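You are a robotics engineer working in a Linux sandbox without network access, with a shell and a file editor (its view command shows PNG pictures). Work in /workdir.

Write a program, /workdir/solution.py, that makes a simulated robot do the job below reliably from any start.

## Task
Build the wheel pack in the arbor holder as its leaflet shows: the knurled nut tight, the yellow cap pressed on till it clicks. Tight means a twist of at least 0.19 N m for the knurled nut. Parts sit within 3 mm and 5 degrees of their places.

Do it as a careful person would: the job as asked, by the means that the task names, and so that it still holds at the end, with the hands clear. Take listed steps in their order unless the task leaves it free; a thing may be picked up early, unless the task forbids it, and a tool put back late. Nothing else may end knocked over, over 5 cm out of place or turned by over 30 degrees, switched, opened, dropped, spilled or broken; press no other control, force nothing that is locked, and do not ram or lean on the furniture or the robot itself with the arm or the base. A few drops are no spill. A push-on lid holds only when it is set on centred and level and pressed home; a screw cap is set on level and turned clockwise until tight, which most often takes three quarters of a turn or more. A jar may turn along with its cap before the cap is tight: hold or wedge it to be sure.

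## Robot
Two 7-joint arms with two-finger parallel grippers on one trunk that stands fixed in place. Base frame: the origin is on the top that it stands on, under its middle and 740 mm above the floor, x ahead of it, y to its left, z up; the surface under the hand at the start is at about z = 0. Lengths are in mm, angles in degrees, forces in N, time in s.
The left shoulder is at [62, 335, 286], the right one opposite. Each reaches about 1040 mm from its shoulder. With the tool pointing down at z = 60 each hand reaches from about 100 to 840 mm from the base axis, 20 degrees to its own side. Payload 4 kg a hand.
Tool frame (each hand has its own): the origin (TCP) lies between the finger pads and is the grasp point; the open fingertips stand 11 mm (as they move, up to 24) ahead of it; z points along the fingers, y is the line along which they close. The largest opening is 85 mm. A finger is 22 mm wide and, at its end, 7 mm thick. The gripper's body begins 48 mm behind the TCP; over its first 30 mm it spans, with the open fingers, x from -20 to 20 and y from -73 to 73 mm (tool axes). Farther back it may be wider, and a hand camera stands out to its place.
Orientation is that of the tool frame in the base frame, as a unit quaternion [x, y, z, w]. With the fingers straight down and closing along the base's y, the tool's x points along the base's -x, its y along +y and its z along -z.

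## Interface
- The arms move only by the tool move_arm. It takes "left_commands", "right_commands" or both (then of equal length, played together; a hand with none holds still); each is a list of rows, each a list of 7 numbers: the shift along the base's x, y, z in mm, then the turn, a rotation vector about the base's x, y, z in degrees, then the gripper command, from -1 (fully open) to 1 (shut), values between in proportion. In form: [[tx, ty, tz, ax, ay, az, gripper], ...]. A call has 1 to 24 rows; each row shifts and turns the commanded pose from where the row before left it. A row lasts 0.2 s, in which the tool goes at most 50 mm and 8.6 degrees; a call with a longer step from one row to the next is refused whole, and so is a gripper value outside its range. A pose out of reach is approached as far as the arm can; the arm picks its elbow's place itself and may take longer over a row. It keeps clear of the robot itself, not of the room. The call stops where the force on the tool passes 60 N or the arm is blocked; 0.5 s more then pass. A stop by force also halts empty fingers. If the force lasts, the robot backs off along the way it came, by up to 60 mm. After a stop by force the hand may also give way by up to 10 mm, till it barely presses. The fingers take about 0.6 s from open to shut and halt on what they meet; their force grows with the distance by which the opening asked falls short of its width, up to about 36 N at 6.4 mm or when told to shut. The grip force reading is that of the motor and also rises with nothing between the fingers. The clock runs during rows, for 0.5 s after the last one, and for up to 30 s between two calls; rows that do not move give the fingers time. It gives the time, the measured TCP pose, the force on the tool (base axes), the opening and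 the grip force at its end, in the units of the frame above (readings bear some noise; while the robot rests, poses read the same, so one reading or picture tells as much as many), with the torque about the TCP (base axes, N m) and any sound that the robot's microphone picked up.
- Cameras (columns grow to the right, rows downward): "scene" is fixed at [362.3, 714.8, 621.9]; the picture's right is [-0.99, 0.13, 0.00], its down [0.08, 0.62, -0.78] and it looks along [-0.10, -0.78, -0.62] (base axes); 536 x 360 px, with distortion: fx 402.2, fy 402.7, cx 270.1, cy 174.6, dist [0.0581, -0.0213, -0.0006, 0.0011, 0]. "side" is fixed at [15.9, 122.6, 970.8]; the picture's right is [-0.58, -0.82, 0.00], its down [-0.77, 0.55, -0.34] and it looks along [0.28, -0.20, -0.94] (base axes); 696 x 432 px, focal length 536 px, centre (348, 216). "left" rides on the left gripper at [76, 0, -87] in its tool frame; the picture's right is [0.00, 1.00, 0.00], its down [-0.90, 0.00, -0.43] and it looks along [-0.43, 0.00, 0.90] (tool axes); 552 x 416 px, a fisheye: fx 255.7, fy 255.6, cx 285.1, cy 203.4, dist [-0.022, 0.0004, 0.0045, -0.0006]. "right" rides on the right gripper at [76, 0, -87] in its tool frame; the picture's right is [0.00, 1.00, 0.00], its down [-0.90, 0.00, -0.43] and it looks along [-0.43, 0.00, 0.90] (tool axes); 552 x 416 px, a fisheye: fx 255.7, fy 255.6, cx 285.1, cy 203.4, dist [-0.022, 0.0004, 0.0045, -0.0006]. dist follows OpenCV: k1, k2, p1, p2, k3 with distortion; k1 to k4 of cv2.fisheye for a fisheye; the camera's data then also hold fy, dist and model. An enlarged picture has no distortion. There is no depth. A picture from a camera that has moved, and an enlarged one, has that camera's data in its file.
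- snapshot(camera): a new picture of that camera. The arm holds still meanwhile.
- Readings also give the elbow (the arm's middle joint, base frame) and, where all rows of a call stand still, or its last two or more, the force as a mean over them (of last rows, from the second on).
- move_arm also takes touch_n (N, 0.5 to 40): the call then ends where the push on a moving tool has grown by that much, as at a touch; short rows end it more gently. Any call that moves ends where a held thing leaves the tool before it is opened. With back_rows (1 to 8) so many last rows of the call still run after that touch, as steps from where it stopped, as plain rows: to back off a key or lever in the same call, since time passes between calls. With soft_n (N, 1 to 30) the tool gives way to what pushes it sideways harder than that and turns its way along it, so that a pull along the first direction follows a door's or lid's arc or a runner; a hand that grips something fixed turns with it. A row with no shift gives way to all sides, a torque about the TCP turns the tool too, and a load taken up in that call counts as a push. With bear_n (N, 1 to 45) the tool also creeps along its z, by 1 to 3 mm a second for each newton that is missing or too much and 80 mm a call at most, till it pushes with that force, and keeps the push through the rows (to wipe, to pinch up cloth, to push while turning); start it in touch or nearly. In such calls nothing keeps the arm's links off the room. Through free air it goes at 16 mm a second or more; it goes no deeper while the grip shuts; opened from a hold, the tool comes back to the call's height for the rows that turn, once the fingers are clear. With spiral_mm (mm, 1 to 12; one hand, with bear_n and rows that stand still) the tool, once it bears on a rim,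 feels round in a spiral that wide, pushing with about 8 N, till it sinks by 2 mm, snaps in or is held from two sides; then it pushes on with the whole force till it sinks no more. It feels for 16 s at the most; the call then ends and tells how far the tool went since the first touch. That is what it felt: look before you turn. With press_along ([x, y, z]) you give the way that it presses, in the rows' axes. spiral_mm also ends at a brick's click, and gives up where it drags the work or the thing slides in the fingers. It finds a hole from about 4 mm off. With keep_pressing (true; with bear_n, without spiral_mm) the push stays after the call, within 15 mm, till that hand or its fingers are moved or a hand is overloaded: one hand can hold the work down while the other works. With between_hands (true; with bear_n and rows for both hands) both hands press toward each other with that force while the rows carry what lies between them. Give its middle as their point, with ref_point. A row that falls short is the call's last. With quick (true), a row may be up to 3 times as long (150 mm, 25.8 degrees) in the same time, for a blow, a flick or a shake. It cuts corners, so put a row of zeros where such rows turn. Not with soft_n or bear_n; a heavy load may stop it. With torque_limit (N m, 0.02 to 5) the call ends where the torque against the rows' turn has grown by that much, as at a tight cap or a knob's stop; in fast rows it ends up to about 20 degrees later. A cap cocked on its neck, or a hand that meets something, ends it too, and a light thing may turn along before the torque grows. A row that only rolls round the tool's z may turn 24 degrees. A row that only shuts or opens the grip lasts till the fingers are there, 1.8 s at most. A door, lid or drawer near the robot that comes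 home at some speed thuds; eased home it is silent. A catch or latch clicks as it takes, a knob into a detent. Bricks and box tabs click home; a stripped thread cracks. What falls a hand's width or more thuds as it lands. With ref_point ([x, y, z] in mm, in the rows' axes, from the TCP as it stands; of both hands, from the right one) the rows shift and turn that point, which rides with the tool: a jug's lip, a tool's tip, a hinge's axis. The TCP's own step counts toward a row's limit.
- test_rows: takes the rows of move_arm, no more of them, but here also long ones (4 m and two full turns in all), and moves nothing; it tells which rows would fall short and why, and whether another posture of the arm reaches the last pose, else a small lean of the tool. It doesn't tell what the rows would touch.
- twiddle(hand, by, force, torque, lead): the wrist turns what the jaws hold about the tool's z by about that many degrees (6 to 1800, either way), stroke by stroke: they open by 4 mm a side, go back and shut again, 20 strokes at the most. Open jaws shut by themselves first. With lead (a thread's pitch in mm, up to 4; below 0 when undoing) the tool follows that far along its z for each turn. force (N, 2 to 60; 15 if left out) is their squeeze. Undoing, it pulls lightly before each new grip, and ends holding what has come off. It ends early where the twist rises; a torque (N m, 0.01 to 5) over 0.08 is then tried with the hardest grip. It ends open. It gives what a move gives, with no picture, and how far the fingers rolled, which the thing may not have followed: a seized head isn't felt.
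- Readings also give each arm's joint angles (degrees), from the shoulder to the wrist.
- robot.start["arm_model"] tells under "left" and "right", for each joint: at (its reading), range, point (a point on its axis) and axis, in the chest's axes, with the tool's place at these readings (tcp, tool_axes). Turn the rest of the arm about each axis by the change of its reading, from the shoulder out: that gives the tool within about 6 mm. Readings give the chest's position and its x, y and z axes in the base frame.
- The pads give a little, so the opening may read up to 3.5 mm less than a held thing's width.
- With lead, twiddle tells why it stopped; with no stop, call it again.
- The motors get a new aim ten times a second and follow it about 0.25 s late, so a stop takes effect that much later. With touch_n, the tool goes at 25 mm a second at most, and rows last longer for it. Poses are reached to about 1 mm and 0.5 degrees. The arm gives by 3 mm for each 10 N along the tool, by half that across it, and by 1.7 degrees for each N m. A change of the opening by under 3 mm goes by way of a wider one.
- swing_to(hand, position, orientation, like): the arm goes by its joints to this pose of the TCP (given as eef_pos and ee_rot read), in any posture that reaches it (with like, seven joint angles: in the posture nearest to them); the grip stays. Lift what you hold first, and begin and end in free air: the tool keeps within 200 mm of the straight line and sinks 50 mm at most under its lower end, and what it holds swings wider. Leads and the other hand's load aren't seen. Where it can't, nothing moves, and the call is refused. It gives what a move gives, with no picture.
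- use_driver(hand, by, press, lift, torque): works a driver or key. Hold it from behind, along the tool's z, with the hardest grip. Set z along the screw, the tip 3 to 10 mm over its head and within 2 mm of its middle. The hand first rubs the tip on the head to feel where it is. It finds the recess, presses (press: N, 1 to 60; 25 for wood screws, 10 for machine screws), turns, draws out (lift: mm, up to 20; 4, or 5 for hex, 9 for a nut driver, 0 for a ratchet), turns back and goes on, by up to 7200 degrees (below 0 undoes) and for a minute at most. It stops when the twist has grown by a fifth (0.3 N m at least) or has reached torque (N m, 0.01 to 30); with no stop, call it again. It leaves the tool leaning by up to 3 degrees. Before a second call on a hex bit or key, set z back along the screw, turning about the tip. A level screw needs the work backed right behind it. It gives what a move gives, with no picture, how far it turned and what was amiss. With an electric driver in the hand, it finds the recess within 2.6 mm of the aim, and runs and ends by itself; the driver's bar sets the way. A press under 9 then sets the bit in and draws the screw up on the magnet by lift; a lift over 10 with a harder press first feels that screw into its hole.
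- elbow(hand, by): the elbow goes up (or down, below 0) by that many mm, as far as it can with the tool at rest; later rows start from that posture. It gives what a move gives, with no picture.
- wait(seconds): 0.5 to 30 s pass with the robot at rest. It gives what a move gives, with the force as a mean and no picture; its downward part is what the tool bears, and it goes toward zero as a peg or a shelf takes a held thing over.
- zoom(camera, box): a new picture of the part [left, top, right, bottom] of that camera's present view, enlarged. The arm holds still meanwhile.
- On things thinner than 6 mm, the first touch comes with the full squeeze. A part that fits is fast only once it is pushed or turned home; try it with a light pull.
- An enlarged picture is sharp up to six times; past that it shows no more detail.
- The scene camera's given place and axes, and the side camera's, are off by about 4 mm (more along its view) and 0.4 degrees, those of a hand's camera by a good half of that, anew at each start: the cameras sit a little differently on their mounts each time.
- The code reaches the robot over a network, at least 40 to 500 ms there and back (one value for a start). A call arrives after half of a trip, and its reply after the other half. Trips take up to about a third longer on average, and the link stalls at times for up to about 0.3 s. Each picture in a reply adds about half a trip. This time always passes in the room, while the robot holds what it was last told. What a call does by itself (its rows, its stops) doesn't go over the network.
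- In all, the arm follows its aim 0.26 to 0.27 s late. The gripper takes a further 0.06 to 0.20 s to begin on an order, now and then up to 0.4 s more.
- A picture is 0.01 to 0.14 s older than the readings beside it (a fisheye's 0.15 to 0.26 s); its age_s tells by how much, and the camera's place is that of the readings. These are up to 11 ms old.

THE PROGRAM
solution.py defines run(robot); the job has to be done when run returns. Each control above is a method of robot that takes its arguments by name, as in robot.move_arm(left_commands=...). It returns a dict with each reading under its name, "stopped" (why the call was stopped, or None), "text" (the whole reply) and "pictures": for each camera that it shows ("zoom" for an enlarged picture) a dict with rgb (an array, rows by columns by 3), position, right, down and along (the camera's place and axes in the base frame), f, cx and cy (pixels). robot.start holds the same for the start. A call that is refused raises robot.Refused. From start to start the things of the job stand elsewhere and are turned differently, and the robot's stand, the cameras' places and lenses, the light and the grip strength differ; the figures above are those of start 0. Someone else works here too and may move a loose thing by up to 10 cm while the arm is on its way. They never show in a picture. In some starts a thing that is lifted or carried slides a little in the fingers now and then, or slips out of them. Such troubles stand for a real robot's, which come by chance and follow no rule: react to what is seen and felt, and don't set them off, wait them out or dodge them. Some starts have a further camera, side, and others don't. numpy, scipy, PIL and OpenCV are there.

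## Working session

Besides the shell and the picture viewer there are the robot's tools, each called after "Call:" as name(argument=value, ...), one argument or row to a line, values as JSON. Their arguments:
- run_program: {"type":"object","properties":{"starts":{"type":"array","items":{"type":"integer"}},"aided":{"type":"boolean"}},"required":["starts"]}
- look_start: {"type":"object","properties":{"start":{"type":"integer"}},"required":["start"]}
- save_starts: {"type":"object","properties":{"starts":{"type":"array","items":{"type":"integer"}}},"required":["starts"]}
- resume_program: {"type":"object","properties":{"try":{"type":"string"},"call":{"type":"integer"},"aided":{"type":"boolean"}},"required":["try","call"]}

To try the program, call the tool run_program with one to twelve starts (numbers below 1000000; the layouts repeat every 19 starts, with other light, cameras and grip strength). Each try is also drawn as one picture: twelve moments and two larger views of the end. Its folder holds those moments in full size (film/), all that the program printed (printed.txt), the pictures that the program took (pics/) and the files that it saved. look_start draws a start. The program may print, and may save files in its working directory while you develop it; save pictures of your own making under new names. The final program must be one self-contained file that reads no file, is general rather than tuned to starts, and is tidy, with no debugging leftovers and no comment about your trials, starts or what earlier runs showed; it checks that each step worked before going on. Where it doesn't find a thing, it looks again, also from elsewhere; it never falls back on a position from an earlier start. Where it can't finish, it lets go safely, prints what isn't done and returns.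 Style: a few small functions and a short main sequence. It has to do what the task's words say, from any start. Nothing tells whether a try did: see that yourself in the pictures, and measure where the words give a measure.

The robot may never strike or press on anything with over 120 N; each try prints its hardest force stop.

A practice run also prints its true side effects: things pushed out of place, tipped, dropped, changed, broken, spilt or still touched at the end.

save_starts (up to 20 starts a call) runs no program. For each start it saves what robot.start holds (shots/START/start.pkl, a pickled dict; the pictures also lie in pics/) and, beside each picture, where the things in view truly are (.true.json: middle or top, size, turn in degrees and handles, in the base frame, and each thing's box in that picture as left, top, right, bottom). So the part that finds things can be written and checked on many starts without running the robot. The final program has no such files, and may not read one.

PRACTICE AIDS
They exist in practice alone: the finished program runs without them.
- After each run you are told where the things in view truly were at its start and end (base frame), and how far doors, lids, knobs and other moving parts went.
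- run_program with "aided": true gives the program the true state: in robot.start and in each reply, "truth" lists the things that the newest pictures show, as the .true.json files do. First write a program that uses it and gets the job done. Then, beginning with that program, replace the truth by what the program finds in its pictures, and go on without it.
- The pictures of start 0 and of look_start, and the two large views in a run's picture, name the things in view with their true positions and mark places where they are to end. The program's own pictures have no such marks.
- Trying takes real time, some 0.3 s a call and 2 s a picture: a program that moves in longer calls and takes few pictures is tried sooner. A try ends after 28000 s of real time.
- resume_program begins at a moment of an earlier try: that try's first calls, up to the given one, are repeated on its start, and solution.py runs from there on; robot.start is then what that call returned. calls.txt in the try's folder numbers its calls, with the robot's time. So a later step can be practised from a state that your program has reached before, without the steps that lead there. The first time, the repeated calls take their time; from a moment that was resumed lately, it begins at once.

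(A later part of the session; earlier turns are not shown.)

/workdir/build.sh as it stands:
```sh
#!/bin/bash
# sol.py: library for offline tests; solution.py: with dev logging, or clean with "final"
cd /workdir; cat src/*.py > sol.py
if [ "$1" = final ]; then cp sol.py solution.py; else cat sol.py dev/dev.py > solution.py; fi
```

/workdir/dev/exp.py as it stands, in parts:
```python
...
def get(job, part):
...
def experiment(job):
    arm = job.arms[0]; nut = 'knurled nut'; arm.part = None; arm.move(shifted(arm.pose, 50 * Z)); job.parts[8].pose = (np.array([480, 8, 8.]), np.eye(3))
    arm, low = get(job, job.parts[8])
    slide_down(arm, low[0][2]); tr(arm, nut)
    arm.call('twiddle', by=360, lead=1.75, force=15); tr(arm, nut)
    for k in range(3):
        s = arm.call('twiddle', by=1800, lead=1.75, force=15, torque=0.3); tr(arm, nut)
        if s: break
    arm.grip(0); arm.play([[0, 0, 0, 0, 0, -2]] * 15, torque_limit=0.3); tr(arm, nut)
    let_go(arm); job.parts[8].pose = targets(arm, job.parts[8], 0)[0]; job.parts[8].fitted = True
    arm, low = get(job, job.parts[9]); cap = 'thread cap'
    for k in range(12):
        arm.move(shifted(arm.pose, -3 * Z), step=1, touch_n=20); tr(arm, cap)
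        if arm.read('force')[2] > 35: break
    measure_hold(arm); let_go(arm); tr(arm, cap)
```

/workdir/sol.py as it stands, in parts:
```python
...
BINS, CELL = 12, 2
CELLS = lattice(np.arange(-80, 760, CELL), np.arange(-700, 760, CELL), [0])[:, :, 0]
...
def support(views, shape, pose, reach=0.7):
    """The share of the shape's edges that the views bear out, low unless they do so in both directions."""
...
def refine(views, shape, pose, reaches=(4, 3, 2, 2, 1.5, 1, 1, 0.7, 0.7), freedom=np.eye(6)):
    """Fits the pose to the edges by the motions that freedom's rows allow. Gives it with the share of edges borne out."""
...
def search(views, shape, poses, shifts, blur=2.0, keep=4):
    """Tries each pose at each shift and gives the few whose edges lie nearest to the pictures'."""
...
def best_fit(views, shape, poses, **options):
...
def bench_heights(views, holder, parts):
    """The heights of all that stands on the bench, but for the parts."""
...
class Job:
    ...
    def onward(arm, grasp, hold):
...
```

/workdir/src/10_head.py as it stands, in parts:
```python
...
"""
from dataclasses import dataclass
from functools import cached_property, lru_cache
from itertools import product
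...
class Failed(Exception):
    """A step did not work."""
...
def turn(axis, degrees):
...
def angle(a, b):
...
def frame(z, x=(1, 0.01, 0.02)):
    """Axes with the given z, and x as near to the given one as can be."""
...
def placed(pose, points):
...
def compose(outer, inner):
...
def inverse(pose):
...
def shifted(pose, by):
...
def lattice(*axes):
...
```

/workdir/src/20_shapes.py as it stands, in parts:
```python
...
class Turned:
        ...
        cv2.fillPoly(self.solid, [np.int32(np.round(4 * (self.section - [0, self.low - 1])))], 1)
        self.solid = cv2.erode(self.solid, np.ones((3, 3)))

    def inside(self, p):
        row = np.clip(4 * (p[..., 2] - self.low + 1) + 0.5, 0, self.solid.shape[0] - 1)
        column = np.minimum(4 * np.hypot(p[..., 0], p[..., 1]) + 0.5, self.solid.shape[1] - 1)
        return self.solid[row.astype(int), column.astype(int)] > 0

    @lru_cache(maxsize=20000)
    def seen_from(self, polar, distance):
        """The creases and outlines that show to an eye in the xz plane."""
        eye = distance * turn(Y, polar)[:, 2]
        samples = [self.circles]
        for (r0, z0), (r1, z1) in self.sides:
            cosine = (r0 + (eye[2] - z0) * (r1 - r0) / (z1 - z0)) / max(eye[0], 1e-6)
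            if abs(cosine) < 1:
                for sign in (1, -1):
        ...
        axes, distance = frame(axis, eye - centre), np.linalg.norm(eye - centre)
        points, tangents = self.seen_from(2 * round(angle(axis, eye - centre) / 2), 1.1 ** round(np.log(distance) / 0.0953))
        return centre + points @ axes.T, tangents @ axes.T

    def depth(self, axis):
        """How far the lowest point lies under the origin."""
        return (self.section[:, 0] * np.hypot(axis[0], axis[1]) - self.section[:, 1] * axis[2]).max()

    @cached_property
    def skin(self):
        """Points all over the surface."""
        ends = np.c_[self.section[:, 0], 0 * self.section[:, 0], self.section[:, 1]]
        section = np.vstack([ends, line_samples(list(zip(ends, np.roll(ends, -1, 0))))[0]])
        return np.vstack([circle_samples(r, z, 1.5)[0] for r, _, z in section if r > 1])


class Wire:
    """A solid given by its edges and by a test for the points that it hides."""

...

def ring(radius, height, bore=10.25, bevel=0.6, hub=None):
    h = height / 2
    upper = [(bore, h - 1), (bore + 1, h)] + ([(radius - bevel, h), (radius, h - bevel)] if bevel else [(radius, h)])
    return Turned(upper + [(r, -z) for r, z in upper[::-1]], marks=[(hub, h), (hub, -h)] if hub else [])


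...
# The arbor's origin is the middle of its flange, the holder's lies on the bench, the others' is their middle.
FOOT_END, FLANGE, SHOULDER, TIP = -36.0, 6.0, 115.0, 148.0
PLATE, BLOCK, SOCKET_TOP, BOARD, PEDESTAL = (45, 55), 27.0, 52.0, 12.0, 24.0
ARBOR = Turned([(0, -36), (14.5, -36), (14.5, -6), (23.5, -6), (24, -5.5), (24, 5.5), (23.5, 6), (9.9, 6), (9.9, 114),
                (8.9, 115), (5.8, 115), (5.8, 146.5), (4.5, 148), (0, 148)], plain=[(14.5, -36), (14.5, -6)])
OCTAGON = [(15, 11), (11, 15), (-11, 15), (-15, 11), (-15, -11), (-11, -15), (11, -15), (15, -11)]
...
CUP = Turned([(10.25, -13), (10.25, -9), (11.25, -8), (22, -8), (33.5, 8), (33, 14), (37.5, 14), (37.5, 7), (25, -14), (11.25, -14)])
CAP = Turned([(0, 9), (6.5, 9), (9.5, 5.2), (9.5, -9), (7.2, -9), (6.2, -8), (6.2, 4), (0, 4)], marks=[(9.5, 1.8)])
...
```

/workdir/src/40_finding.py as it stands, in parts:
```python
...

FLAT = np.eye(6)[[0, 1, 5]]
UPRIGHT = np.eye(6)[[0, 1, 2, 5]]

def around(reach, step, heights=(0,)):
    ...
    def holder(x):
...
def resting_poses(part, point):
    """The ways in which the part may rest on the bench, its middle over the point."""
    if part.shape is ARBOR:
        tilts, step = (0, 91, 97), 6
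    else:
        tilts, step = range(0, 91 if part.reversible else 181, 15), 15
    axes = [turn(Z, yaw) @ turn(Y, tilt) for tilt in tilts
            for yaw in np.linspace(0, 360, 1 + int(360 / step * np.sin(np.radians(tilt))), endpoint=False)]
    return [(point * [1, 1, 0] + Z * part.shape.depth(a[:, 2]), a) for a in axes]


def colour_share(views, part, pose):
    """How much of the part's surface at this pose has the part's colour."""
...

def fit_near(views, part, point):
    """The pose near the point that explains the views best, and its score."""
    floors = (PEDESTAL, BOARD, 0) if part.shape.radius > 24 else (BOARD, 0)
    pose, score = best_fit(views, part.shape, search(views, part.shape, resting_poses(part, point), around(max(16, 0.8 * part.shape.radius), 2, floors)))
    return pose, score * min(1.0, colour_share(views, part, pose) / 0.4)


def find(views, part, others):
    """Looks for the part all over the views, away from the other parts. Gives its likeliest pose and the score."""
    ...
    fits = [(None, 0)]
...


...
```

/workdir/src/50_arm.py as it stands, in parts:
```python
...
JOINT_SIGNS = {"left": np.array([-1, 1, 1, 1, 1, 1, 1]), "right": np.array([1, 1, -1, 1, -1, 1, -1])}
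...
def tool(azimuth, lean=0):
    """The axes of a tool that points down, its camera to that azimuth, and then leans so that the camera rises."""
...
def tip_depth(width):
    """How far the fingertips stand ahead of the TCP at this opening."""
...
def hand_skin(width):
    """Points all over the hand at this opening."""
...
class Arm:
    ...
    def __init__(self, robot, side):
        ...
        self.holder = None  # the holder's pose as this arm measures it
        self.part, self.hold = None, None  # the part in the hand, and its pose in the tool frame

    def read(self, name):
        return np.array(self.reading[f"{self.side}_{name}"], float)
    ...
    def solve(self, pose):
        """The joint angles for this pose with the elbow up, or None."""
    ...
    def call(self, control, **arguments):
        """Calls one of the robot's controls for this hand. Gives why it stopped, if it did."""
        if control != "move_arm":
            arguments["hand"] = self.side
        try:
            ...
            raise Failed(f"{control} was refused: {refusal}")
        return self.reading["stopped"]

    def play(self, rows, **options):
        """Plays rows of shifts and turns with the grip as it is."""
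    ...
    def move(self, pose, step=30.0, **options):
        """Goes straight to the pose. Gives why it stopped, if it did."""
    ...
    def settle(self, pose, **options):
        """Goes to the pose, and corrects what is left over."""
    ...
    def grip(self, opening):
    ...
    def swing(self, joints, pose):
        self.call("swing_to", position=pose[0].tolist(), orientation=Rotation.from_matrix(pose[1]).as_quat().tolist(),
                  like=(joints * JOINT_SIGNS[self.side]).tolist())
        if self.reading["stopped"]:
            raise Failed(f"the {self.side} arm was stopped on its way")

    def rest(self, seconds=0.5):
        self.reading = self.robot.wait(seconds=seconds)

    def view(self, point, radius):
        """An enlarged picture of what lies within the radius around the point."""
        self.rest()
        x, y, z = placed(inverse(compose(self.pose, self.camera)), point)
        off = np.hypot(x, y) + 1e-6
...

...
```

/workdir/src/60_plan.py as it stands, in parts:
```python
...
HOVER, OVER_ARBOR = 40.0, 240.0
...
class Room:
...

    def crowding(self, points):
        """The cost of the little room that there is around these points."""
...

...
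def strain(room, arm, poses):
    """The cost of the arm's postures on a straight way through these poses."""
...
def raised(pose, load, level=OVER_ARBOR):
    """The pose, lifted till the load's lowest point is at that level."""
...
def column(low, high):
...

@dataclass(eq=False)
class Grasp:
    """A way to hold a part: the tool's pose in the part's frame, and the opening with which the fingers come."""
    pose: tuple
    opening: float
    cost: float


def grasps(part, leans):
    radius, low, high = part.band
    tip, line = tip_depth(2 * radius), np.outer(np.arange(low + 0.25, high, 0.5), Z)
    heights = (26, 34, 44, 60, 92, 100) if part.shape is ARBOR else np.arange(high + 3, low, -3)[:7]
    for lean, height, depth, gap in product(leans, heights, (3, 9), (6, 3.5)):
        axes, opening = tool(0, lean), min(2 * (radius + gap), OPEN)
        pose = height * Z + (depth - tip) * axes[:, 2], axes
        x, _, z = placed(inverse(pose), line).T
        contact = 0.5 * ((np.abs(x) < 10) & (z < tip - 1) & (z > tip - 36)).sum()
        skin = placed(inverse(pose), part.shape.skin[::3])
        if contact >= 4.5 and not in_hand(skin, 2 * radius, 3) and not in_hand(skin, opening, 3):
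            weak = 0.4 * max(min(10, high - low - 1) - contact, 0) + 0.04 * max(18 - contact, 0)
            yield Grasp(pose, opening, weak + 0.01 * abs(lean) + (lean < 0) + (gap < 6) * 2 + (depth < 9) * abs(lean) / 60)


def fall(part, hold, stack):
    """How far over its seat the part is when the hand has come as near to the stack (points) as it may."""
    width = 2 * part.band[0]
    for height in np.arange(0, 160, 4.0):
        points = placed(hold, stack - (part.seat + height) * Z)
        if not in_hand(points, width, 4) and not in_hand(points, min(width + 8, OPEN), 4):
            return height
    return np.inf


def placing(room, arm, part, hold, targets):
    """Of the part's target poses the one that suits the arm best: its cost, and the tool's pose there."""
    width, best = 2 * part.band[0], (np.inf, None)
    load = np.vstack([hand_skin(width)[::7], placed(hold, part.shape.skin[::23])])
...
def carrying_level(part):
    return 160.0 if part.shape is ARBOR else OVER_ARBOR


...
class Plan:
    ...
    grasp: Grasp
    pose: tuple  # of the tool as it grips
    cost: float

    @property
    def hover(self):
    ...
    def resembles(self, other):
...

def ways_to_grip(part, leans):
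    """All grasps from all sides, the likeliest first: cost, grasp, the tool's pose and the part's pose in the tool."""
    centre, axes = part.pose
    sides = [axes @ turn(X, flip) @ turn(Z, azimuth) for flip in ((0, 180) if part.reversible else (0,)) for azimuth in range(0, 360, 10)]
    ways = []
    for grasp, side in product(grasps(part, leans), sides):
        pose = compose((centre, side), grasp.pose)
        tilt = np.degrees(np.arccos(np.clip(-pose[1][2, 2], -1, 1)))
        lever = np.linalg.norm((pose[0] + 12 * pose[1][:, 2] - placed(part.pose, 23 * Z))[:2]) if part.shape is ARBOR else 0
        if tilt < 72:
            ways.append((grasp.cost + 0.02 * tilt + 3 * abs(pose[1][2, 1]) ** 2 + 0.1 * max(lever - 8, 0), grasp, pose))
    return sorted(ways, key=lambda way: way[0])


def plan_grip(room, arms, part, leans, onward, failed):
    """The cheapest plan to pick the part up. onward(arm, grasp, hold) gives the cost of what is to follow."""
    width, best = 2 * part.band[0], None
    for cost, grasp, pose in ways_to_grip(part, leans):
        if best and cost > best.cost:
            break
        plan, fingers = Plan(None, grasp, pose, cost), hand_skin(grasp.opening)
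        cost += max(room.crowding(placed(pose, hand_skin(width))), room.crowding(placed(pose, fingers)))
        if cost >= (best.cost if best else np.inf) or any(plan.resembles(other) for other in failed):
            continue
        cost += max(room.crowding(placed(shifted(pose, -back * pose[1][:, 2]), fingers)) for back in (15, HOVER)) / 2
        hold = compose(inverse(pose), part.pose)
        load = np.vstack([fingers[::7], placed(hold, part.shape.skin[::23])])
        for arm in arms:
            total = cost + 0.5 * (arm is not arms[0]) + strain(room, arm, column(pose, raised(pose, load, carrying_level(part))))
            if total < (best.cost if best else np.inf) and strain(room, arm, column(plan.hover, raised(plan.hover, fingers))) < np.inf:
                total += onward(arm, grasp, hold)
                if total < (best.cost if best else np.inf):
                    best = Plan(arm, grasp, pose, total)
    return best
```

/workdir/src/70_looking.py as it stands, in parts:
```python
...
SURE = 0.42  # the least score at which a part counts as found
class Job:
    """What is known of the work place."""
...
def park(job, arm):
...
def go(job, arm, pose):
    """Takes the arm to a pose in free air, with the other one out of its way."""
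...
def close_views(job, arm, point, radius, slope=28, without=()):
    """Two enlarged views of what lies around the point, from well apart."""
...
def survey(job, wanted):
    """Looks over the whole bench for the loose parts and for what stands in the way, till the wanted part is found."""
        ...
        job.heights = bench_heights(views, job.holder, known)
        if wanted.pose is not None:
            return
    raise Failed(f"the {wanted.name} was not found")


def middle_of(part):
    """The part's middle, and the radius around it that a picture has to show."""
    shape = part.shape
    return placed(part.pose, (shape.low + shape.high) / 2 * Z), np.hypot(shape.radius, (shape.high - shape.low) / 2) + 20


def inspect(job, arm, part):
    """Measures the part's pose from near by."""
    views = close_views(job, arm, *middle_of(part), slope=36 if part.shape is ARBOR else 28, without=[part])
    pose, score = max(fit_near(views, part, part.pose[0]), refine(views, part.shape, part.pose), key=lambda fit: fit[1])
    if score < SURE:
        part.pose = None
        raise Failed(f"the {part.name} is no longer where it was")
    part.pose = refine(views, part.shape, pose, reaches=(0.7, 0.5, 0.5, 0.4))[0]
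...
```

```bash
cd /workdir; rm -f dev/exp.py; python3 - <<'EOF'
import re
def sub(path, old, new):
    s=open(path).read(); assert s.count(old)==1,(path,old,s.count(old)); open(path,'w').write(s.replace(old,new))
sub('src/10_head.py','from dataclasses import dataclass\n','from contextlib import suppress\nfrom dataclasses import dataclass, field\n')
p='src/20_shapes.py'
sub(p,'''PLATE, BLOCK, SOCKET_TOP, BOARD, PEDESTAL = (45, 55), 27.0, 52.0, 12.0, 24.0
''','''PLATE, BLOCK, SOCKET_TOP, BOARD, PEDESTAL = (45, 55), 27.0, 52.0, 12.0, 24.0
SHOULDER_TOP, ARBOR_TOP = SOCKET_TOP + FLANGE + SHOULDER, SOCKET_TOP + FLANGE + TIP
''')
sub(p,'FOOT_END, FLANGE, SHOULDER, TIP = -36.0, 6.0, 115.0, 148.0','FLANGE, SHOULDER, TIP = 6.0, 115.0, 148.0')
s=open(p).read(); s=s[:s.index('@dataclass(eq=False)\nclass Part')]+'''@dataclass(eq=False)
class Part:
    name: str
    shape: Turned
    colour: str
    band: tuple  # radius, lower and upper end of the cylinder on which the fingers may press
    seat: float  # the height of its origin in the finished pack
    mouth: float = SHOULDER_TOP  # the height at which its lower end meets what guides it
    loose: float = 0  # how far over its seat it rests till it is screwed or pressed home
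    reversible: bool = True
    pose: tuple = None  # None while it is in a hand, or lost
    fitted: bool = False
    tried: list = field(default_factory=list)  # the plans by which it has been picked

    def covers(self, point):
        return np.linalg.norm((placed(self.pose, self.shape.skin[::9]) - point)[:, :2], axis=1).min() < 4


def kit():
    """The parts in the leaflet's order."""
    def plain(name, colour, radius, height, floor, hub=None):
        return Part(name, ring(radius, height, hub=hub), colour, (radius, -height / 2, height / 2), floor + height / 2)

    return [Part("arbor", ARBOR, "black", (9.9, FLANGE, SHOULDER), SOCKET_TOP + FLANGE, SOCKET_TOP, reversible=False),
            plain("blue spacer", "blue", 16, 15, 64),
            plain("wide wheel", "orange", 30, 12, 79, hub=22.5),
            plain("black spacer", "black", 16, 24, 91),
            plain("narrow wheel", "green", 25, 8, 115, hub=17.5),
            plain("red spacer", "red", 16, 18, 123),
            Part("cup wheel", CUP, "grey", (37.5, 6, 14), 155, reversible=False),
            plain("brass bush", "brass", 16, 28, 147),
            Part("knurled nut", ring(17, 16, bore=6.1), "grey", (17, -8, 8), 184, ARBOR_TOP, loose=10),
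            Part("yellow cap", CAP, "yellow", (9.5, -9, 5), 204, ARBOR_TOP, loose=1, reversible=False)]


'''; open(p,'w').write(s)
sub(p,'''def ring(radius, height, bore=10.25, bevel=0.6, hub=None):
    h = height / 2
    upper = [(bore, h - 1), (bore + 1, h)] + ([(radius - bevel, h), (radius, h - bevel)] if bevel else [(radius, h)])
''','''def ring(radius, height, bore=10.25, hub=None):
    h = height / 2
    upper = [(bore, h - 1), (bore + 1, h), (radius - 0.6, h), (radius, h - 0.6)]
''')
sub(p,'@lru_cache(maxsize=20000)','@lru_cache(maxsize=3000)')
p='src/40_finding.py'
sub(p,'FLAT = np.eye(6)[[0, 1, 5]]\n','')
sub(p,'''"""The ways in which the part may rest on the bench, its middle over the point."""''','''"""The ways in which the part may rest with its middle over the point, and its lowest end level with it."""''')
sub(p,'(point * [1, 1, 0] + Z * part.shape.depth(a[:, 2]), a)','(point + Z * part.shape.depth(a[:, 2]), a)')
s=open(p).read(); a=s.index('def fit_near'); b=s.index('def find(views')
s=s[:a]+'''def rated(views, part, fit):
    """The fit, with its score lowered unless the part's colour shows there too."""
    return fit[0], fit[1] * min(1.0, colour_share(views, part, fit[0]) / 0.4)


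def fit_near(views, part, point, floor=0):
    """The pose near the point, resting at about the floor's height, that explains the views best; and its score."""
    poses = resting_poses(part, np.r_[point[:2], floor])
    shifts = around(max(16, 0.8 * part.shape.radius), 2, (0, BOARD, PEDESTAL))
    return rated(views, part, best_fit(views, part.shape, search(views, part.shape, poses, shifts)))


'''+s[b:]; open(p,'w').write(s)
p='src/50_arm.py'
sub(p,'''        self.part, self.hold = None, None  # the part in the hand, and its pose in the tool frame
''','''        self.part, self.hold = None, None  # the part in the hand, and its pose in the tool frame
        self.clicked = False
''')
sub(p,'''        if control != "move_arm":
''','''        if control not in ("move_arm", "wait"):
''')
sub(p,'''        return self.reading["stopped"]
''','''        self.clicked |= any(f"heard: {sound}" in self.reading["text"] for sound in ("snap", "click"))
        return self.reading["stopped"]
''')
sub(p,'''        self.call("swing_to", position=pose[0].tolist(), orientation=Rotation.from_matrix(pose[1]).as_quat().tolist(),
                  like=(joints * JOINT_SIGNS[self.side]).tolist())
        if self.reading["stopped"]:
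            raise Failed(f"the {self.side} arm was stopped on its way")

    def rest(self, seconds=0.5):
        self.reading = self.robot.wait(seconds=seconds)
''','''        stopped = self.call("swing_to", position=pose[0].tolist(), orientation=Rotation.from_matrix(pose[1]).as_quat().tolist(),
                            like=(joints * JOINT_SIGNS[self.side]).tolist())
        if stopped:
            raise Failed(f"the {self.side} arm was stopped on its way ({stopped})")
''')
sub(p,'        self.rest()\n','        self.call("wait", seconds=0.5)\n')
EOF
cat > src/80_job.py <<'EOF'
# ---------------------------------------------------------------- choosing a grip

LEANS = (0, 15, 30, 40, 48, 56, 70, 90, -15, -30, -45, -60, -90)
OVERTURNED = (110, 125, 140, 180, -110, -125, -140)


def stack_points(job):
    """Points all over the pack as it stands, from the holder's origin."""
    return np.vstack([np.zeros((1, 3))] + [part.shape.skin[::5] + part.seat * Z for part in job.stack])


def targets(arm, part, height):
    """The poses in which the part may come onto the holder, at that height over its seat."""
    step = 90 if part.shape is ARBOR else 15
    return [(arm.holder[0] + (part.seat + height) * Z, arm.holder[1] @ turn(Z, yaw)) for yaw in range(0, 360, step)]


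def fitting(room, stack, arm, part, hold):
    """The best way to bring the part, so held, onto the holder: its cost, and the tool's lowest pose."""
    height = fall(part, hold, stack)
    if part.seat + height + part.shape.low > part.mouth - 8:
        return np.inf, None
    cost, pose = placing(room, arm, part, hold, targets(arm, part, height))
    return cost + 0.06 * max(height - 15, 0), pose


def setting_down(room, arm, part, hold):
    """The best way to set the part, so held, on a free spot, upright if it can be: its cost, and the tool's pose."""
    upright = np.degrees(np.arctan2(hold[1][0, 2], -hold[1][2, 2]))
    for tilt in (0, 97) if part.shape is ARBOR else (0, 25, 90):
        axes = [tool(azimuth, upright - tilt * np.sign(upright)) @ hold[1] for azimuth in range(0, 360, 30)]
        poses = [(spot + Z * part.shape.depth(a[:, 2]), a) for spot in room.free_spots for a in axes]
        poses = [pose for pose in poses if room.crowding(placed(pose, part.shape.skin[::23]) + 4 * Z) == 0]
        cost, pose = placing(room, arm, part, hold, poses)
        if pose is not None:
            return cost + tilt / 10, pose
    return np.inf, None


def choose_grip(job, part):
    """A plan that leads straight to the holder if there is one, else one by which the part can be set down better."""
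    room, stack = job.room(part), stack_points(job)
    beside = job.room(part, *job.stack)
    leans = LEANS if part.reversible else LEANS + OVERTURNED
    return (plan_grip(room, job.arms, part, LEANS, lambda arm, hold: fitting(beside, stack, arm, part, hold)[0])
            or plan_grip(room, job.arms, part, leans, lambda arm, hold: setting_down(room, arm, part, hold)[0]))


# ---------------------------------------------------------------- handling the parts

TOUCH = 7.0


def holds_part(arm):
    return abs(arm.read("grip_width") - 2 * arm.part.band[0] + 1) < 3


def lift(arm, level=OVER_ARBOR):
    arm.move(raised(arm.pose, arm.load(), level), step=15)


def let_go(arm):
    """Opens the fingers a little and takes the hand straight up."""
    width, arm.part = arm.read("grip_width"), None
    arm.grip(width + (13 if width < 24 else 9))
    lift(arm)


def pick(job, part, plan):
    arm = plan.arm
    part.tried.append(plan)
    arm.grip(plan.grasp.opening)
    go(job, arm, raised(plan.hover, arm.load()))
    if arm.settle(plan.hover, touch_n=TOUCH):
        raise Failed(f"the hand met something over the {part.name}")
    pose, score = refine([arm.view(*middle_of(part))], part.shape, part.pose, reaches=(3, 2, 1, 1, 0.7), freedom=np.eye(6)[:2])
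    if score < 0.3:
        raise Failed(f"the {part.name} has moved")
    goal = shifted(plan.pose, pose[0] - part.pose[0])
    stopped = any(arm.move(shifted(goal, -back * goal[1][:, 2]), step=2.5, touch_n=TOUCH) for back in (25, 12))
    if (stopped or arm.settle(goal, step=2.5, touch_n=TOUCH)) and np.linalg.norm(arm.pose[0] - goal[0]) > 3.5:
        raise Failed(f"the hand met something beside the {part.name}")
    arm.grip(0)
    arm.part, arm.hold, arm.clicked = part, compose(inverse(arm.pose), (pose[0], plan.pose[1] @ plan.hold[1])), False
    if not holds_part(arm):
        arm.part = None
        arm.grip(plan.grasp.opening)
        raise Failed(f"the fingers did not get the {part.name}")
    part.pose = None
    arm.move(shifted(arm.pose, 20 * Z), step=4)
    lift(arm, carrying_level(part))


def measure_hold(arm):
    """Looks how the part sits in the fingers, which leave it free to slide and turn along the pads. Gives the change."""
    part, axes = arm.part, arm.pose[1]
    if not holds_part(arm):
        raise Failed(f"the {part.name} slipped out")
    centre, own = compose(arm.pose, arm.hold)
    own = frame(own[:, 2] - axes[:, 1] * (own[:, 2] @ axes[:, 1]), own[:, 0])
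    believed = centre - axes[:, 1] * ((centre - arm.pose[0]) @ axes[:, 1]), own
    view = arm.view(*middle_of(part, believed))
    freedom = np.vstack([np.c_[axes.T, np.zeros((3, 3))], np.r_[0, 0, 0, axes[:, 1]]])
    pivot = (believed[0] - arm.pose[0] - 12 * axes[:, 2]) * (part.shape is ARBOR)
    poses = [(believed[0] - pivot + by @ pivot, by @ own) for by in (turn(axes[:, 1], tilt) for tilt in range(-30, 31, 3))]
    shifts = lattice(np.arange(-14, 14.1, 1), [0], np.arange(-8, 16.1, 1.5)).reshape(-1, 3) @ axes.T
    pose, score = best_fit([view], part.shape, [believed] + search([view], part.shape, poses, shifts, blur=0.7),
                           reaches=(2, 1.5, 1, 1, 0.7, 0.5, 0.5, 0.4), freedom=freedom)
    if score < 0.2:
        raise Failed(f"the {part.name} does not show clearly in the fingers")
    if score < support([view], part.shape, believed, 0.4) + 0.04:
        pose = believed
    arm.hold = compose(inverse(arm.pose), pose)
    return np.linalg.norm(pose[0] - believed[0]) + 0.3 * angle(pose[1][:, 2], own[:, 2])


def at_height(arm, pose, height):
    """The tool's pose, shifted up or down till the held part's lower end is at that height."""
    return shifted(pose, Z * (height - placed(compose(pose, arm.hold), arm.part.shape.low * Z)[2]))


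def bring_over(job, arm, part):
    """Holds the part upright over the holder or the arbor. Gives the tool's pose as far down as the hand may take the part."""
    measure_hold(arm)
    for _ in range(4):
        low = fitting(job.room(*job.stack), stack_points(job), arm, part, arm.hold)[1]
        if low is None:
            raise Failed(f"the {part.name} needs another grip")
        target = compose(low, arm.hold)
        lift(arm, carrying_level(part))
        go(job, arm, raised(low, arm.load(), carrying_level(part)))
        over = at_height(arm, low, (ARBOR_TOP if job.stack else SOCKET_TOP) + 10)
        if not arm.move(over, touch_n=TOUCH) and measure_hold(arm) < 3:
            return compose(target, inverse(arm.hold))
    raise Failed(f"the {part.name} keeps sliding in the fingers")


def slide_down(arm, level, free):
    """Lowers the tool to that height in steps, giving way to what guides the part, till it is there or stays stuck."""
    stalls = 0
    for _ in range(30):
        height, push = arm.pose[0][2], (arm.read("force") - free)[:2]
        if height < level + 0.8 or stalls == 2 or not holds_part(arm):
            return
        way = np.r_[0.13 * push * (np.linalg.norm(push) > 2), max(level - height, -12), 0, 0, 0]
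        stalls = stalls + 1 if arm.play([way / 4] * 4, touch_n=TOUCH) and arm.pose[0][2] > height - 1.5 else 0


def insert(job, arm, part):
    """Brings the held part onto the holder, feels for the fit if it does not go at once, and lets go of it there."""
    for twist in (0, 4, -4, 8, -8) if part.shape is ARBOR else (0, 0):
        centre, axes = compose(bring_over(job, arm, part), arm.hold)
        low = compose((centre, turn(Z, twist) @ axes), inverse(arm.hold))
        entered = at_height(arm, low, part.mouth - (10 if part.shape is ARBOR else 5))[0][2]
        free = arm.read("force")
        arm.settle(at_height(arm, low, part.mouth + 4), step=4, touch_n=TOUCH)
        slide_down(arm, low[0][2], free)
        if arm.pose[0][2] > entered and holds_part(arm):
            arm.play([np.zeros(6)], bear_n=8, spiral_mm=4, press_along=[0, 0, -1])
            slide_down(arm, low[0][2], free)
        if arm.pose[0][2] <= entered:
            return let_go(arm)
        lift(arm, carrying_level(part))
    raise Failed(f"the {part.name} does not go on")


def free_hand(job, arm):
    """Takes the hand up and clear; what it still holds is first set down on a free spot."""
    part = arm.part
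    if arm.read("grip_width") < 3:
        arm.part = None
    lift(arm, carrying_level(arm.part) if arm.part else OVER_ARBOR)
    if arm.part:
        room = job.room()
        low = setting_down(room, arm, part, arm.hold)[1]
        if low is None:
            low = raised((room.free_spots[0], tool(0)), arm.load(), 2)
        go(job, arm, raised(low, arm.load(), carrying_level(part)))
        if not arm.move(shifted(low, 12 * Z), touch_n=TOUCH):
            arm.settle(low, step=1.5, touch_n=TOUCH)
        part.pose = compose(arm.pose, arm.hold)
        let_go(arm)


# ---------------------------------------------------------------- the job

PITCH, TIGHT = 1.75, 0.3  # of the arbor's thread (mm); the twist to which the nut is done up (N m)


def check_seat(job, part, height):
    """Looks whether the part is on the holder, at that height over its seat. Gives its pose there, or None."""
    arm = job.arms[0]
    seat = targets(arm, part, height)[0]
    views = close_views(job, arm, *middle_of(part, seat), slope=38, without=job.stack)
    poses = [shifted(seat, z * Z) for z in (0, -2, 2)]
    pose, score = rated(views, part, best_fit(views, part.shape, poses, reaches=(2, 1.5, 1, 1, 0.7, 0.7), freedom=np.eye(6)[:3]))
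    return pose if score > 0.3 and np.linalg.norm(pose[0] - seat[0]) < 2.9 else None


def fit(job, part):
    """Brings the part onto the holder from wherever it is."""
    if part.pose is None and part.tried:
        part.pose = check_seat(job, part, part.loose)
        part.fitted = part.pose is not None
    if not part.fitted:
        if part.pose is None:
            survey(job, part)
        plan = choose_grip(job, part)
        inspect(job, plan.arm if plan else min(job.arms, key=lambda arm: np.linalg.norm(arm.shoulder - part.pose[0])), part)
        plan = choose_grip(job, part)
        if plan is None:
            part.tried, part.pose = part.tried[-1:] * (len(part.tried) > 1), None
            raise Failed(f"there is no room to grip the {part.name}")
        pick(job, part, plan)
        insert(job, plan.arm, part)
        part.pose = check_seat(job, part, part.loose)
        part.fitted = part.pose is not None
    if not part.fitted:
        raise Failed(f"the {part.name} is not on its seat")


def stand_over(job, opening, height):
    """Takes the hand, pointing down and so far open, down the arbor's axis till its fingertips are at that height."""
    arm, room = job.arms[0], job.room()
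    poses = [(arm.holder[0] + Z * (height + tip_depth(opening)), tool(azimuth)) for azimuth in range(0, 360, 15)]
    pose = min(poses, key=lambda pose: strain(room, arm, [pose]) + abs(arm.solve(pose)[6]) / 90)
    arm.grip(opening)
    go(job, arm, raised(pose, arm.load()))
    if arm.move(at_tip := shifted(pose, Z * max(ARBOR_TOP + 12 - height, 0)), touch_n=TOUCH) or arm.settle(pose, step=3, touch_n=TOUCH):
        raise Failed("the hand met something over the arbor")
    return arm


def tighten(job, nut):
    """Runs the nut down its thread from above, and proves its twist with a slow turn."""
    arm = stand_over(job, 46, nut.pose[0][2] - 3)
    top, start = nut.pose[0][2], arm.pose[0][2]
    for _ in range(6):
        stopped = arm.call("twiddle", by=1800, lead=PITCH, force=15, torque=TIGHT)
        if stopped or top - (start - arm.pose[0][2]) < nut.seat - 3:
            break
    nut.pose = shifted(nut.pose, Z * max(arm.pose[0][2] - start, nut.seat - top))
    arm.grip(0)
    tight = "torque" in (arm.play([[0, 0, 0, 0, 0, -0.4]] * 24, torque_limit=0.25) or "")
    let_go(arm)
    if not (tight and check_seat(job, nut, 0)):
        raise Failed("the nut is not tight on the bush")
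    nut.loose = 0


def press(job, cap):
    """Presses on the cap with the shut fingertips, a little harder each time, till it clicks."""
    arm = stand_over(job, 0, cap.pose[0][2] + cap.shape.high + 6)
    for force in (18, 28, 38):
        arm.move(shifted(arm.pose, -18 * Z), step=1, touch_n=force)
        if arm.clicked:
            break
    lift(arm)
    if not (arm.clicked and check_seat(job, cap, 0)):
        raise Failed("the cap did not click")
    cap.loose = 0


def persist(job, tries, step, *arguments):
    """Does the step, and starts it over with a free hand where it fails."""
    for left in reversed(range(tries)):
        try:
            free_hand(job, job.arms[0])
            return step(job, *arguments)
        except Failed as failure:
            if not left:
                raise
            print(f"Starting over: {failure}.")


def withdraw(job):
    for arm in list(job.arms):
        with suppress(Failed):
            free_hand(job, arm)
            park(job, arm)


def run(robot):
    job = Job(robot)
    *stacked, nut, cap = job.parts
    try:
        persist(job, 2, locate_holder)
        for part in stacked + [nut]:
            persist(job, 10, fit, part)
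        persist(job, 3, tighten, nut)
        persist(job, 10, fit, cap)
        persist(job, 2, press, cap)
        print("The wheel pack is built.")
    except Failed as failure:
        print(f"Giving up: {failure}. Not done:", ", ".join(part.name for part in job.parts if part.loose or not part.fitted))
    withdraw(job)
EOF
python3 - <<'EOF'
def sub(path, old, new):
    s=open(path).read(); assert s.count(old)==1,(path,old,s.count(old)); open(path,'w').write(s.replace(old,new))
import os; os.chdir('/workdir')
sub('src/80_job.py','arm.move(at_tip := shifted','arm.move(shifted')
p='src/60_plan.py'
sub(p,'''    def crowding(self, points):''','''    @cached_property
    def free_spots(self):
        """A few places near the holder at which the bench is clear the farthest around."""
        off = CELLS - self.holder[0]
        free = np.minimum(CELL * ndimage.distance_transform_edt(self.heights == 0), 110) - np.linalg.norm(off, axis=-1) / 20
        free[(CELLS[..., 0] < 190) | (off[..., 0] > 110) | (np.abs(off[..., 1]) > 400)] = -np.inf
        best = (free == ndimage.maximum_filter(free, 31)) & (free > 0)
        return CELLS[best][np.argsort(-free[best])[:3]]

    def crowding(self, points):''')
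sub(p,'for height in np.arange(0, 160, 4.0):','for height in np.arange(part.loose, 160, 4.0):')
sub(p,'''    pose: tuple  # of the tool as it grips
    cost: float
''','''    pose: tuple  # of the tool as it grips
    hold: tuple  # the part's pose in the tool frame
    cost: float
''')
s=open(p).read(); s=s[:s.index('def ways_to_grip')]+'''def ways_to_grip(part, leans):
    """All grasps from all sides, the likeliest first, as plans for no arm yet."""
    centre, axes = part.pose
    flips = [axes, axes @ turn(X, 180)] if part.reversible else [axes]
    ways = []
    for grasp, flip, azimuth in product(grasps(part, leans), flips, range(0, 360, 10)):
        pose = compose((centre, flip @ turn(Z, azimuth)), grasp.pose)
        tilt = np.degrees(np.arccos(np.clip(-pose[1][2, 2], -1, 1)))
        if tilt < 72:
            hold = compose(inverse(grasp.pose), (0 * Z, turn(Z, -azimuth % 90 if part.shape is ARBOR else 0)))
            lever = np.linalg.norm((pose[0] + 12 * pose[1][:, 2] - placed(part.pose, 23 * Z))[:2]) if part.shape is ARBOR else 0
            cost = grasp.cost + 0.02 * tilt + 3 * pose[1][2, 1] ** 2 + 0.1 * max(lever - 8, 0)
            ways.append(Plan(None, grasp, pose, hold, cost))
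    return sorted(ways, key=lambda way: way.cost)


def plan_grip(room, arms, part, leans, onward):
    """The cheapest plan to pick the part up, or None. onward(arm, hold) gives the cost of what is to follow."""
    shut, best, known = hand_skin(2 * part.band[0]), Plan(None, None, None, None, np.inf), {}
    for way in ways_to_grip(part, leans):
        if way.cost > best.cost:
            break
        pose, fingers = way.pose, hand_skin(way.grasp.opening)
        cost = way.cost + max(room.crowding(placed(pose, shut)), room.crowding(placed(pose, fingers)))
        cost += 6 * sum(way.resembles(other) for other in part.tried)
        if cost >= best.cost:
            continue
        cost += max(room.crowding(placed(shifted(pose, -back * pose[1][:, 2]), fingers)) for back in (15, HOVER)) / 2
        load = np.vstack([fingers[::7], placed(way.hold, part.shape.skin[::23])])
        for arm in arms:
            key = arm, way.hold[0].tobytes(), way.hold[1].tobytes()
            total = cost + 0.5 * (arm is not arms[0])
            if total + known.get(key, 0) < best.cost:
                total += strain(room, arm, column(pose, raised(pose, load, carrying_level(part))))
                if total < best.cost and strain(room, arm, column(way.hover, raised(way.hover, fingers))) < np.inf:
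                    known[key] = known[key] if key in known else onward(arm, way.hold)
                    best = min(best, Plan(arm, way.grasp, pose, way.hold, total + known[key]), key=lambda plan: plan.cost)
    return best if best.arm else None


'''; open(p,'w').write(s)
sub('src/80_job.py','''            part.tried, part.pose = part.tried[-1:] * (len(part.tried) > 1), None
''','''            part.pose = None
''')
p='src/70_looking.py'
sub(p,'''def middle_of(part):
    """The part's middle, and the radius around it that a picture has to show."""
    shape = part.shape
    return placed(part.pose, (shape.low''','''def middle_of(part, pose=None):
    """The part's middle, and the radius around it that a picture has to show."""
    shape = part.shape
    return placed(pose or part.pose, (shape.low''')
sub(p,'''        if wanted.pose is not None:
            return
    raise Failed(f"the {wanted.name} was not found")
''','''        if wanted.pose is not None:
            return
    look_along_arbor(job, wanted)


def look_along_arbor(job, part):
    """Looks for a part that has stuck on its way to its seat."""
    views = close_views(job, job.arms[0], job.holder[0] + 150 * Z, 120, slope=45, without=job.stack)
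    floors = np.arange(part.seat + part.shape.low + 4, ARBOR_TOP, 18)
    pose, score = max((fit_near(views, part, job.holder[0], floor) for floor in floors), key=lambda fit: fit[1])
    if score < SURE:
        raise Failed(f"the {part.name} was not found")
    part.pose = pose
''')
EOF
./build.sh; python3 -c "import sol"; cat t15.py | head -40; ls data | head -30
```

```text
from t8 import *
out=[]
for n in map(int,sys.argv[1:]):
    V,th=ld(n);vs=V['survey']
    m=np.dstack([mosaic(vs,[v.rgb[...,k]*115/np.median(v.rgb[...,1]/v.hsv[...,2]) for v in vs],CELLS+3*Z) for k in range(3)])
    out.append(np.uint8(np.clip(m,0,255))[70:400][::-1,::-1][:,20:-60])
    kb=[k for k in th if 'board' in k or 'leaf' in k];print(n,[(k,th[k]['centre'],th[k]['size']) for k in kb if 'spacer' not in k and 'wheel board' not in k])
put(out,3)
19.pkl
20.pkl
21.pkl
22.pkl
23.pkl
24.pkl
25.pkl
26.pkl
27.pkl
28.pkl
29.pkl
30.pkl
31.pkl
32.pkl
33.pkl
34.pkl
35.pkl
36.pkl
37.pkl
cal.pkl
```

```bash
cd /workdir; python3 - <<'EOF'
def sub(path, old, new):
    s=open(path).read(); assert s.count(old)==1,(path,old,s.count(old)); open(path,'w').write(s.replace(old,new))
sub('src/80_job.py','''    part = arm.part
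    if arm.read("grip_width") < 3:
        arm.part = None
    lift(arm, carrying_level(arm.part) if arm.part else OVER_ARBOR)
    if arm.part:
        room = job.room()
        low = setting_down(room, arm, part, arm.hold)[1]
        if low is None:
            low = raised((room.free_spots[0], tool(0)), arm.load(), 2)
        go(job, arm, raised(low, arm.load(), carrying_level(part)))
        if not arm.move(shifted(low, 12 * Z), touch_n=TOUCH):
            arm.settle(low, step=1.5, touch_n=TOUCH)
        part.pose = compose(arm.pose, arm.hold)
        let_go(arm)
''','''    part, room = arm.part, job.room()
    lift(arm)
    if part and arm.read("grip_width") > 3:
        low = setting_down(room, arm, part, arm.hold)[1] or raised((room.free_spots[0], tool(0)), arm.load(), 2)
        go(job, arm, raised(low, arm.load(), carrying_level(part)))
        if not arm.move(shifted(low, 12 * Z), touch_n=TOUCH):
            arm.settle(low, step=1.5, touch_n=TOUCH)
        part.pose = compose(arm.pose, arm.hold)
    if part:
        let_go(arm)
''')
sub('src/80_job.py','''def lift(arm, level=OVER_ARBOR):
    arm.move(raised(arm.pose, arm.load(), level), step=15)
''','''def lift(arm):
    arm.move(raised(arm.pose, arm.load(), carrying_level(arm.part)), step=15)
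''')
s=open('src/80_job.py').read().replace('lift(arm, carrying_level(part))','lift(arm)'); open('src/80_job.py','w').write(s)
sub('src/60_plan.py','return 160.0 if part.shape is ARBOR else OVER_ARBOR','return 160.0 if part and part.shape is ARBOR else OVER_ARBOR')
EOF
./build.sh; cat > t18.py <<'EOF'
# offline: survey from stored views -> data/scene_N.pkl
from dat import *
import time,sys,resource
cal=pickle.load(open('data/cal.pkl','rb'))
TN={'arbor':'wheel arbor','wide wheel':'wide grinding wheel','narrow wheel':'narrow grinding wheel','cup wheel':'cup grinding wheel','yellow cap':'thread cap'}
for n in map(int,sys.argv[1:]):
    V,M,th,st=load(n); V={'survey':V['survey']}
    for h in M: M[h][:]=cal[n][h][1]
    views=V['survey']; K=kit(); known=[]; o=f'{n} '; t=time.time()
    for p in sorted(K, key=lambda part: (-max(part.shape.radius, 20), part.colour in ("grey", "black"), part.colour)):
        pose,score=find(views,p,known); T=th[TN.get(p.name,p.name)]
        if pose is None: o+=f'[{p.name} NONE] '; continue
        p.pose=pose; known.append(p)
        e=np.linalg.norm(pose[0]+pose[1][:,2]*(56 if p.name=='arbor' else 0)-T['centre']);tl=angle(pose[1][:,2],Z);te=abs(tl-T['tilt'])
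        if p.reversible: te=min(te,abs(180-tl-T['tilt']))
        o+=f"{p.name[:4]} {score:.2f}"+(f" ***e{e:.0f},t{te:.0f}" if e>3.5 or te>6 else "")+" | "
    H=bench_heights(views,cal[n]['left'][0],known)
    pickle.dump(dict(H=H.astype(np.float16),poses=[p.pose for p in K],holder=cal[n]['left'][0],start=st),open(f'data/scene_{n}.pkl','wb'))
    print(o,round(time.time()-t),resource.getrusage(0).ru_maxrss>>10,len(views),flush=True)
EOF
(OMP_NUM_THREADS=1 python3 t18.py $(seq 19 28) > /tmp/a.txt 2>&1 &  OMP_NUM_THREADS=1 python3 t18.py $(seq 29 37) > /tmp/b.txt 2>&1; wait); cat /tmp/a.txt /tmp/b.txt
```

```text
19 cup  0.65 | wide 0.79 | narr 0.71 | arbo 0.54 | blue 0.67 | bras 0.74 | red  0.72 | yell 0.62 | blac 0.73 | knur 0.57 |  22 397 11
20 cup  0.61 ***e4,t0 | wide 0.68 ***e4,t1 | narr 0.45 ***e6,t8 | arbo 0.65 ***e4,t0 | blue 0.58 ***e4,t1 | bras 0.37 ***e5,t1 | red  0.36 ***e10,t15 | yell 0.47 ***e22,t1 | blac 0.75 ***e4,t1 | knur 0.46 ***e6,t8 |  22 451 11
21 cup  0.19 ***e163,t165 | wide 0.03 ***e746,t73 | narr 0.73 | arbo 0.61 | blue 0.66 | bras 0.48 | red  0.64 | yell 0.63 | blac 0.50 | knur 0.71 |  20 514 11
22 cup  0.65 | wide 0.82 | narr 0.72 | arbo 0.63 | blue 0.71 | bras 0.64 | red  0.80 | yell 0.67 ***e2,t6 | blac 0.73 | knur 0.71 |  20 514 11
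23 cup  0.19 ***e161,t160 | wide 0.03 ***e652,t72 | narr 0.63 | arbo 0.58 | blue 0.59 | bras 0.71 | red  0.70 | yell 0.55 | blac 0.56 | knur 0.62 |  20 514 11
24 cup  0.55 | wide 0.57 | narr 0.60 | arbo 0.64 ***e5,t0 | blue 0.64 ***e6,t0 | bras 0.62 ***e6,t0 | red  0.67 ***e5,t2 | yell 0.35 | blac 0.63 ***e7,t1 | knur 0.42 ***e275,t20 |  20 514 11
25 cup  0.63 | wide 0.75 | narr 0.74 | arbo 0.53 | blue 0.70 | bras 0.72 | red  0.67 | yell 0.64 | blac 0.70 | knur 0.69 |  20 525 11
26 cup  0.64 | wide 0.79 | narr 0.61 | arbo 0.58 | blue 0.58 | bras 0.52 | red  0.64 | yell 0.48 | blac 0.72 | knur 0.61 |  21 528 11
27 cup  0.66 | wide 0.71 | narr 0.66 | arbo 0.61 | blue 0.70 | bras 0.53 | red  0.71 | yell 0.61 | blac 0.68 | knur 0.61 |  21 528 11
28 cup  0.65 | wide 0.76 | narr 0.65 | arbo 0.57 | blue 0.46 | bras 0.73 | red  0.56 | yell 0.45 | blac 0.59 | knur 0.72 |  21 528 11
29 cup  0.50 | wide 0.68 | narr 0.61 | arbo 0.59 | blue 0.62 | bras 0.57 | red  0.53 | yell 0.55 | blac 0.63 | knur 0.64 |  22 395 11
30 cup  0.67 | wide 0.80 | narr 0.78 | arbo 0.57 | blue 0.66 | bras 0.67 | red  0.61 | yell 0.53 | blac 0.71 | knur 0.61 |  21 481 11
31 cup  0.66 | wide 0.78 | narr 0.70 | arbo 0.61 | blue 0.53 | bras 0.72 | red  0.53 | yell 0.50 | blac 0.51 | knur 0.38 ***e373,t34 |  20 506 11
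32 cup  0.68 | wide 0.75 | narr 0.74 | arbo 0.65 | blue 0.66 | bras 0.68 | red  0.74 | yell 0.49 | blac 0.65 | knur 0.59 ***e2,t8 |  20 517 11
33 cup  0.70 | wide 0.83 | narr 0.77 | arbo 0.64 | blue 0.67 | bras 0.64 | red  0.72 | yell 0.59 | blac 0.59 | knur 0.68 |  20 537 11
34 cup  0.66 | wide 0.76 | narr 0.74 | arbo 0.63 | blue 0.68 | bras 0.64 | red  0.65 | yell 0.66 | blac 0.66 | knur 0.71 |  21 538 11
35 cup  0.67 | wide 0.79 | narr 0.75 | arbo 0.66 | blue 0.66 | bras 0.63 | red  0.69 | yell 0.55 | blac 0.60 | knur 0.56 |  19 538 11
36 cup  0.66 | wide 0.80 | narr 0.53 | arbo 0.55 | blue 0.68 | bras 0.69 | red  0.72 | yell 0.54 | blac 0.54 | knur 0.53 |  22 538 11
37 cup  0.20 ***e762,t164 | wide 0.74 | narr 0.68 | arbo 0.58 | blue 0.60 | bras 0.65 | red  0.59 | yell 0.59 | blac 0.61 | knur 0.57 |  20 538 11
```

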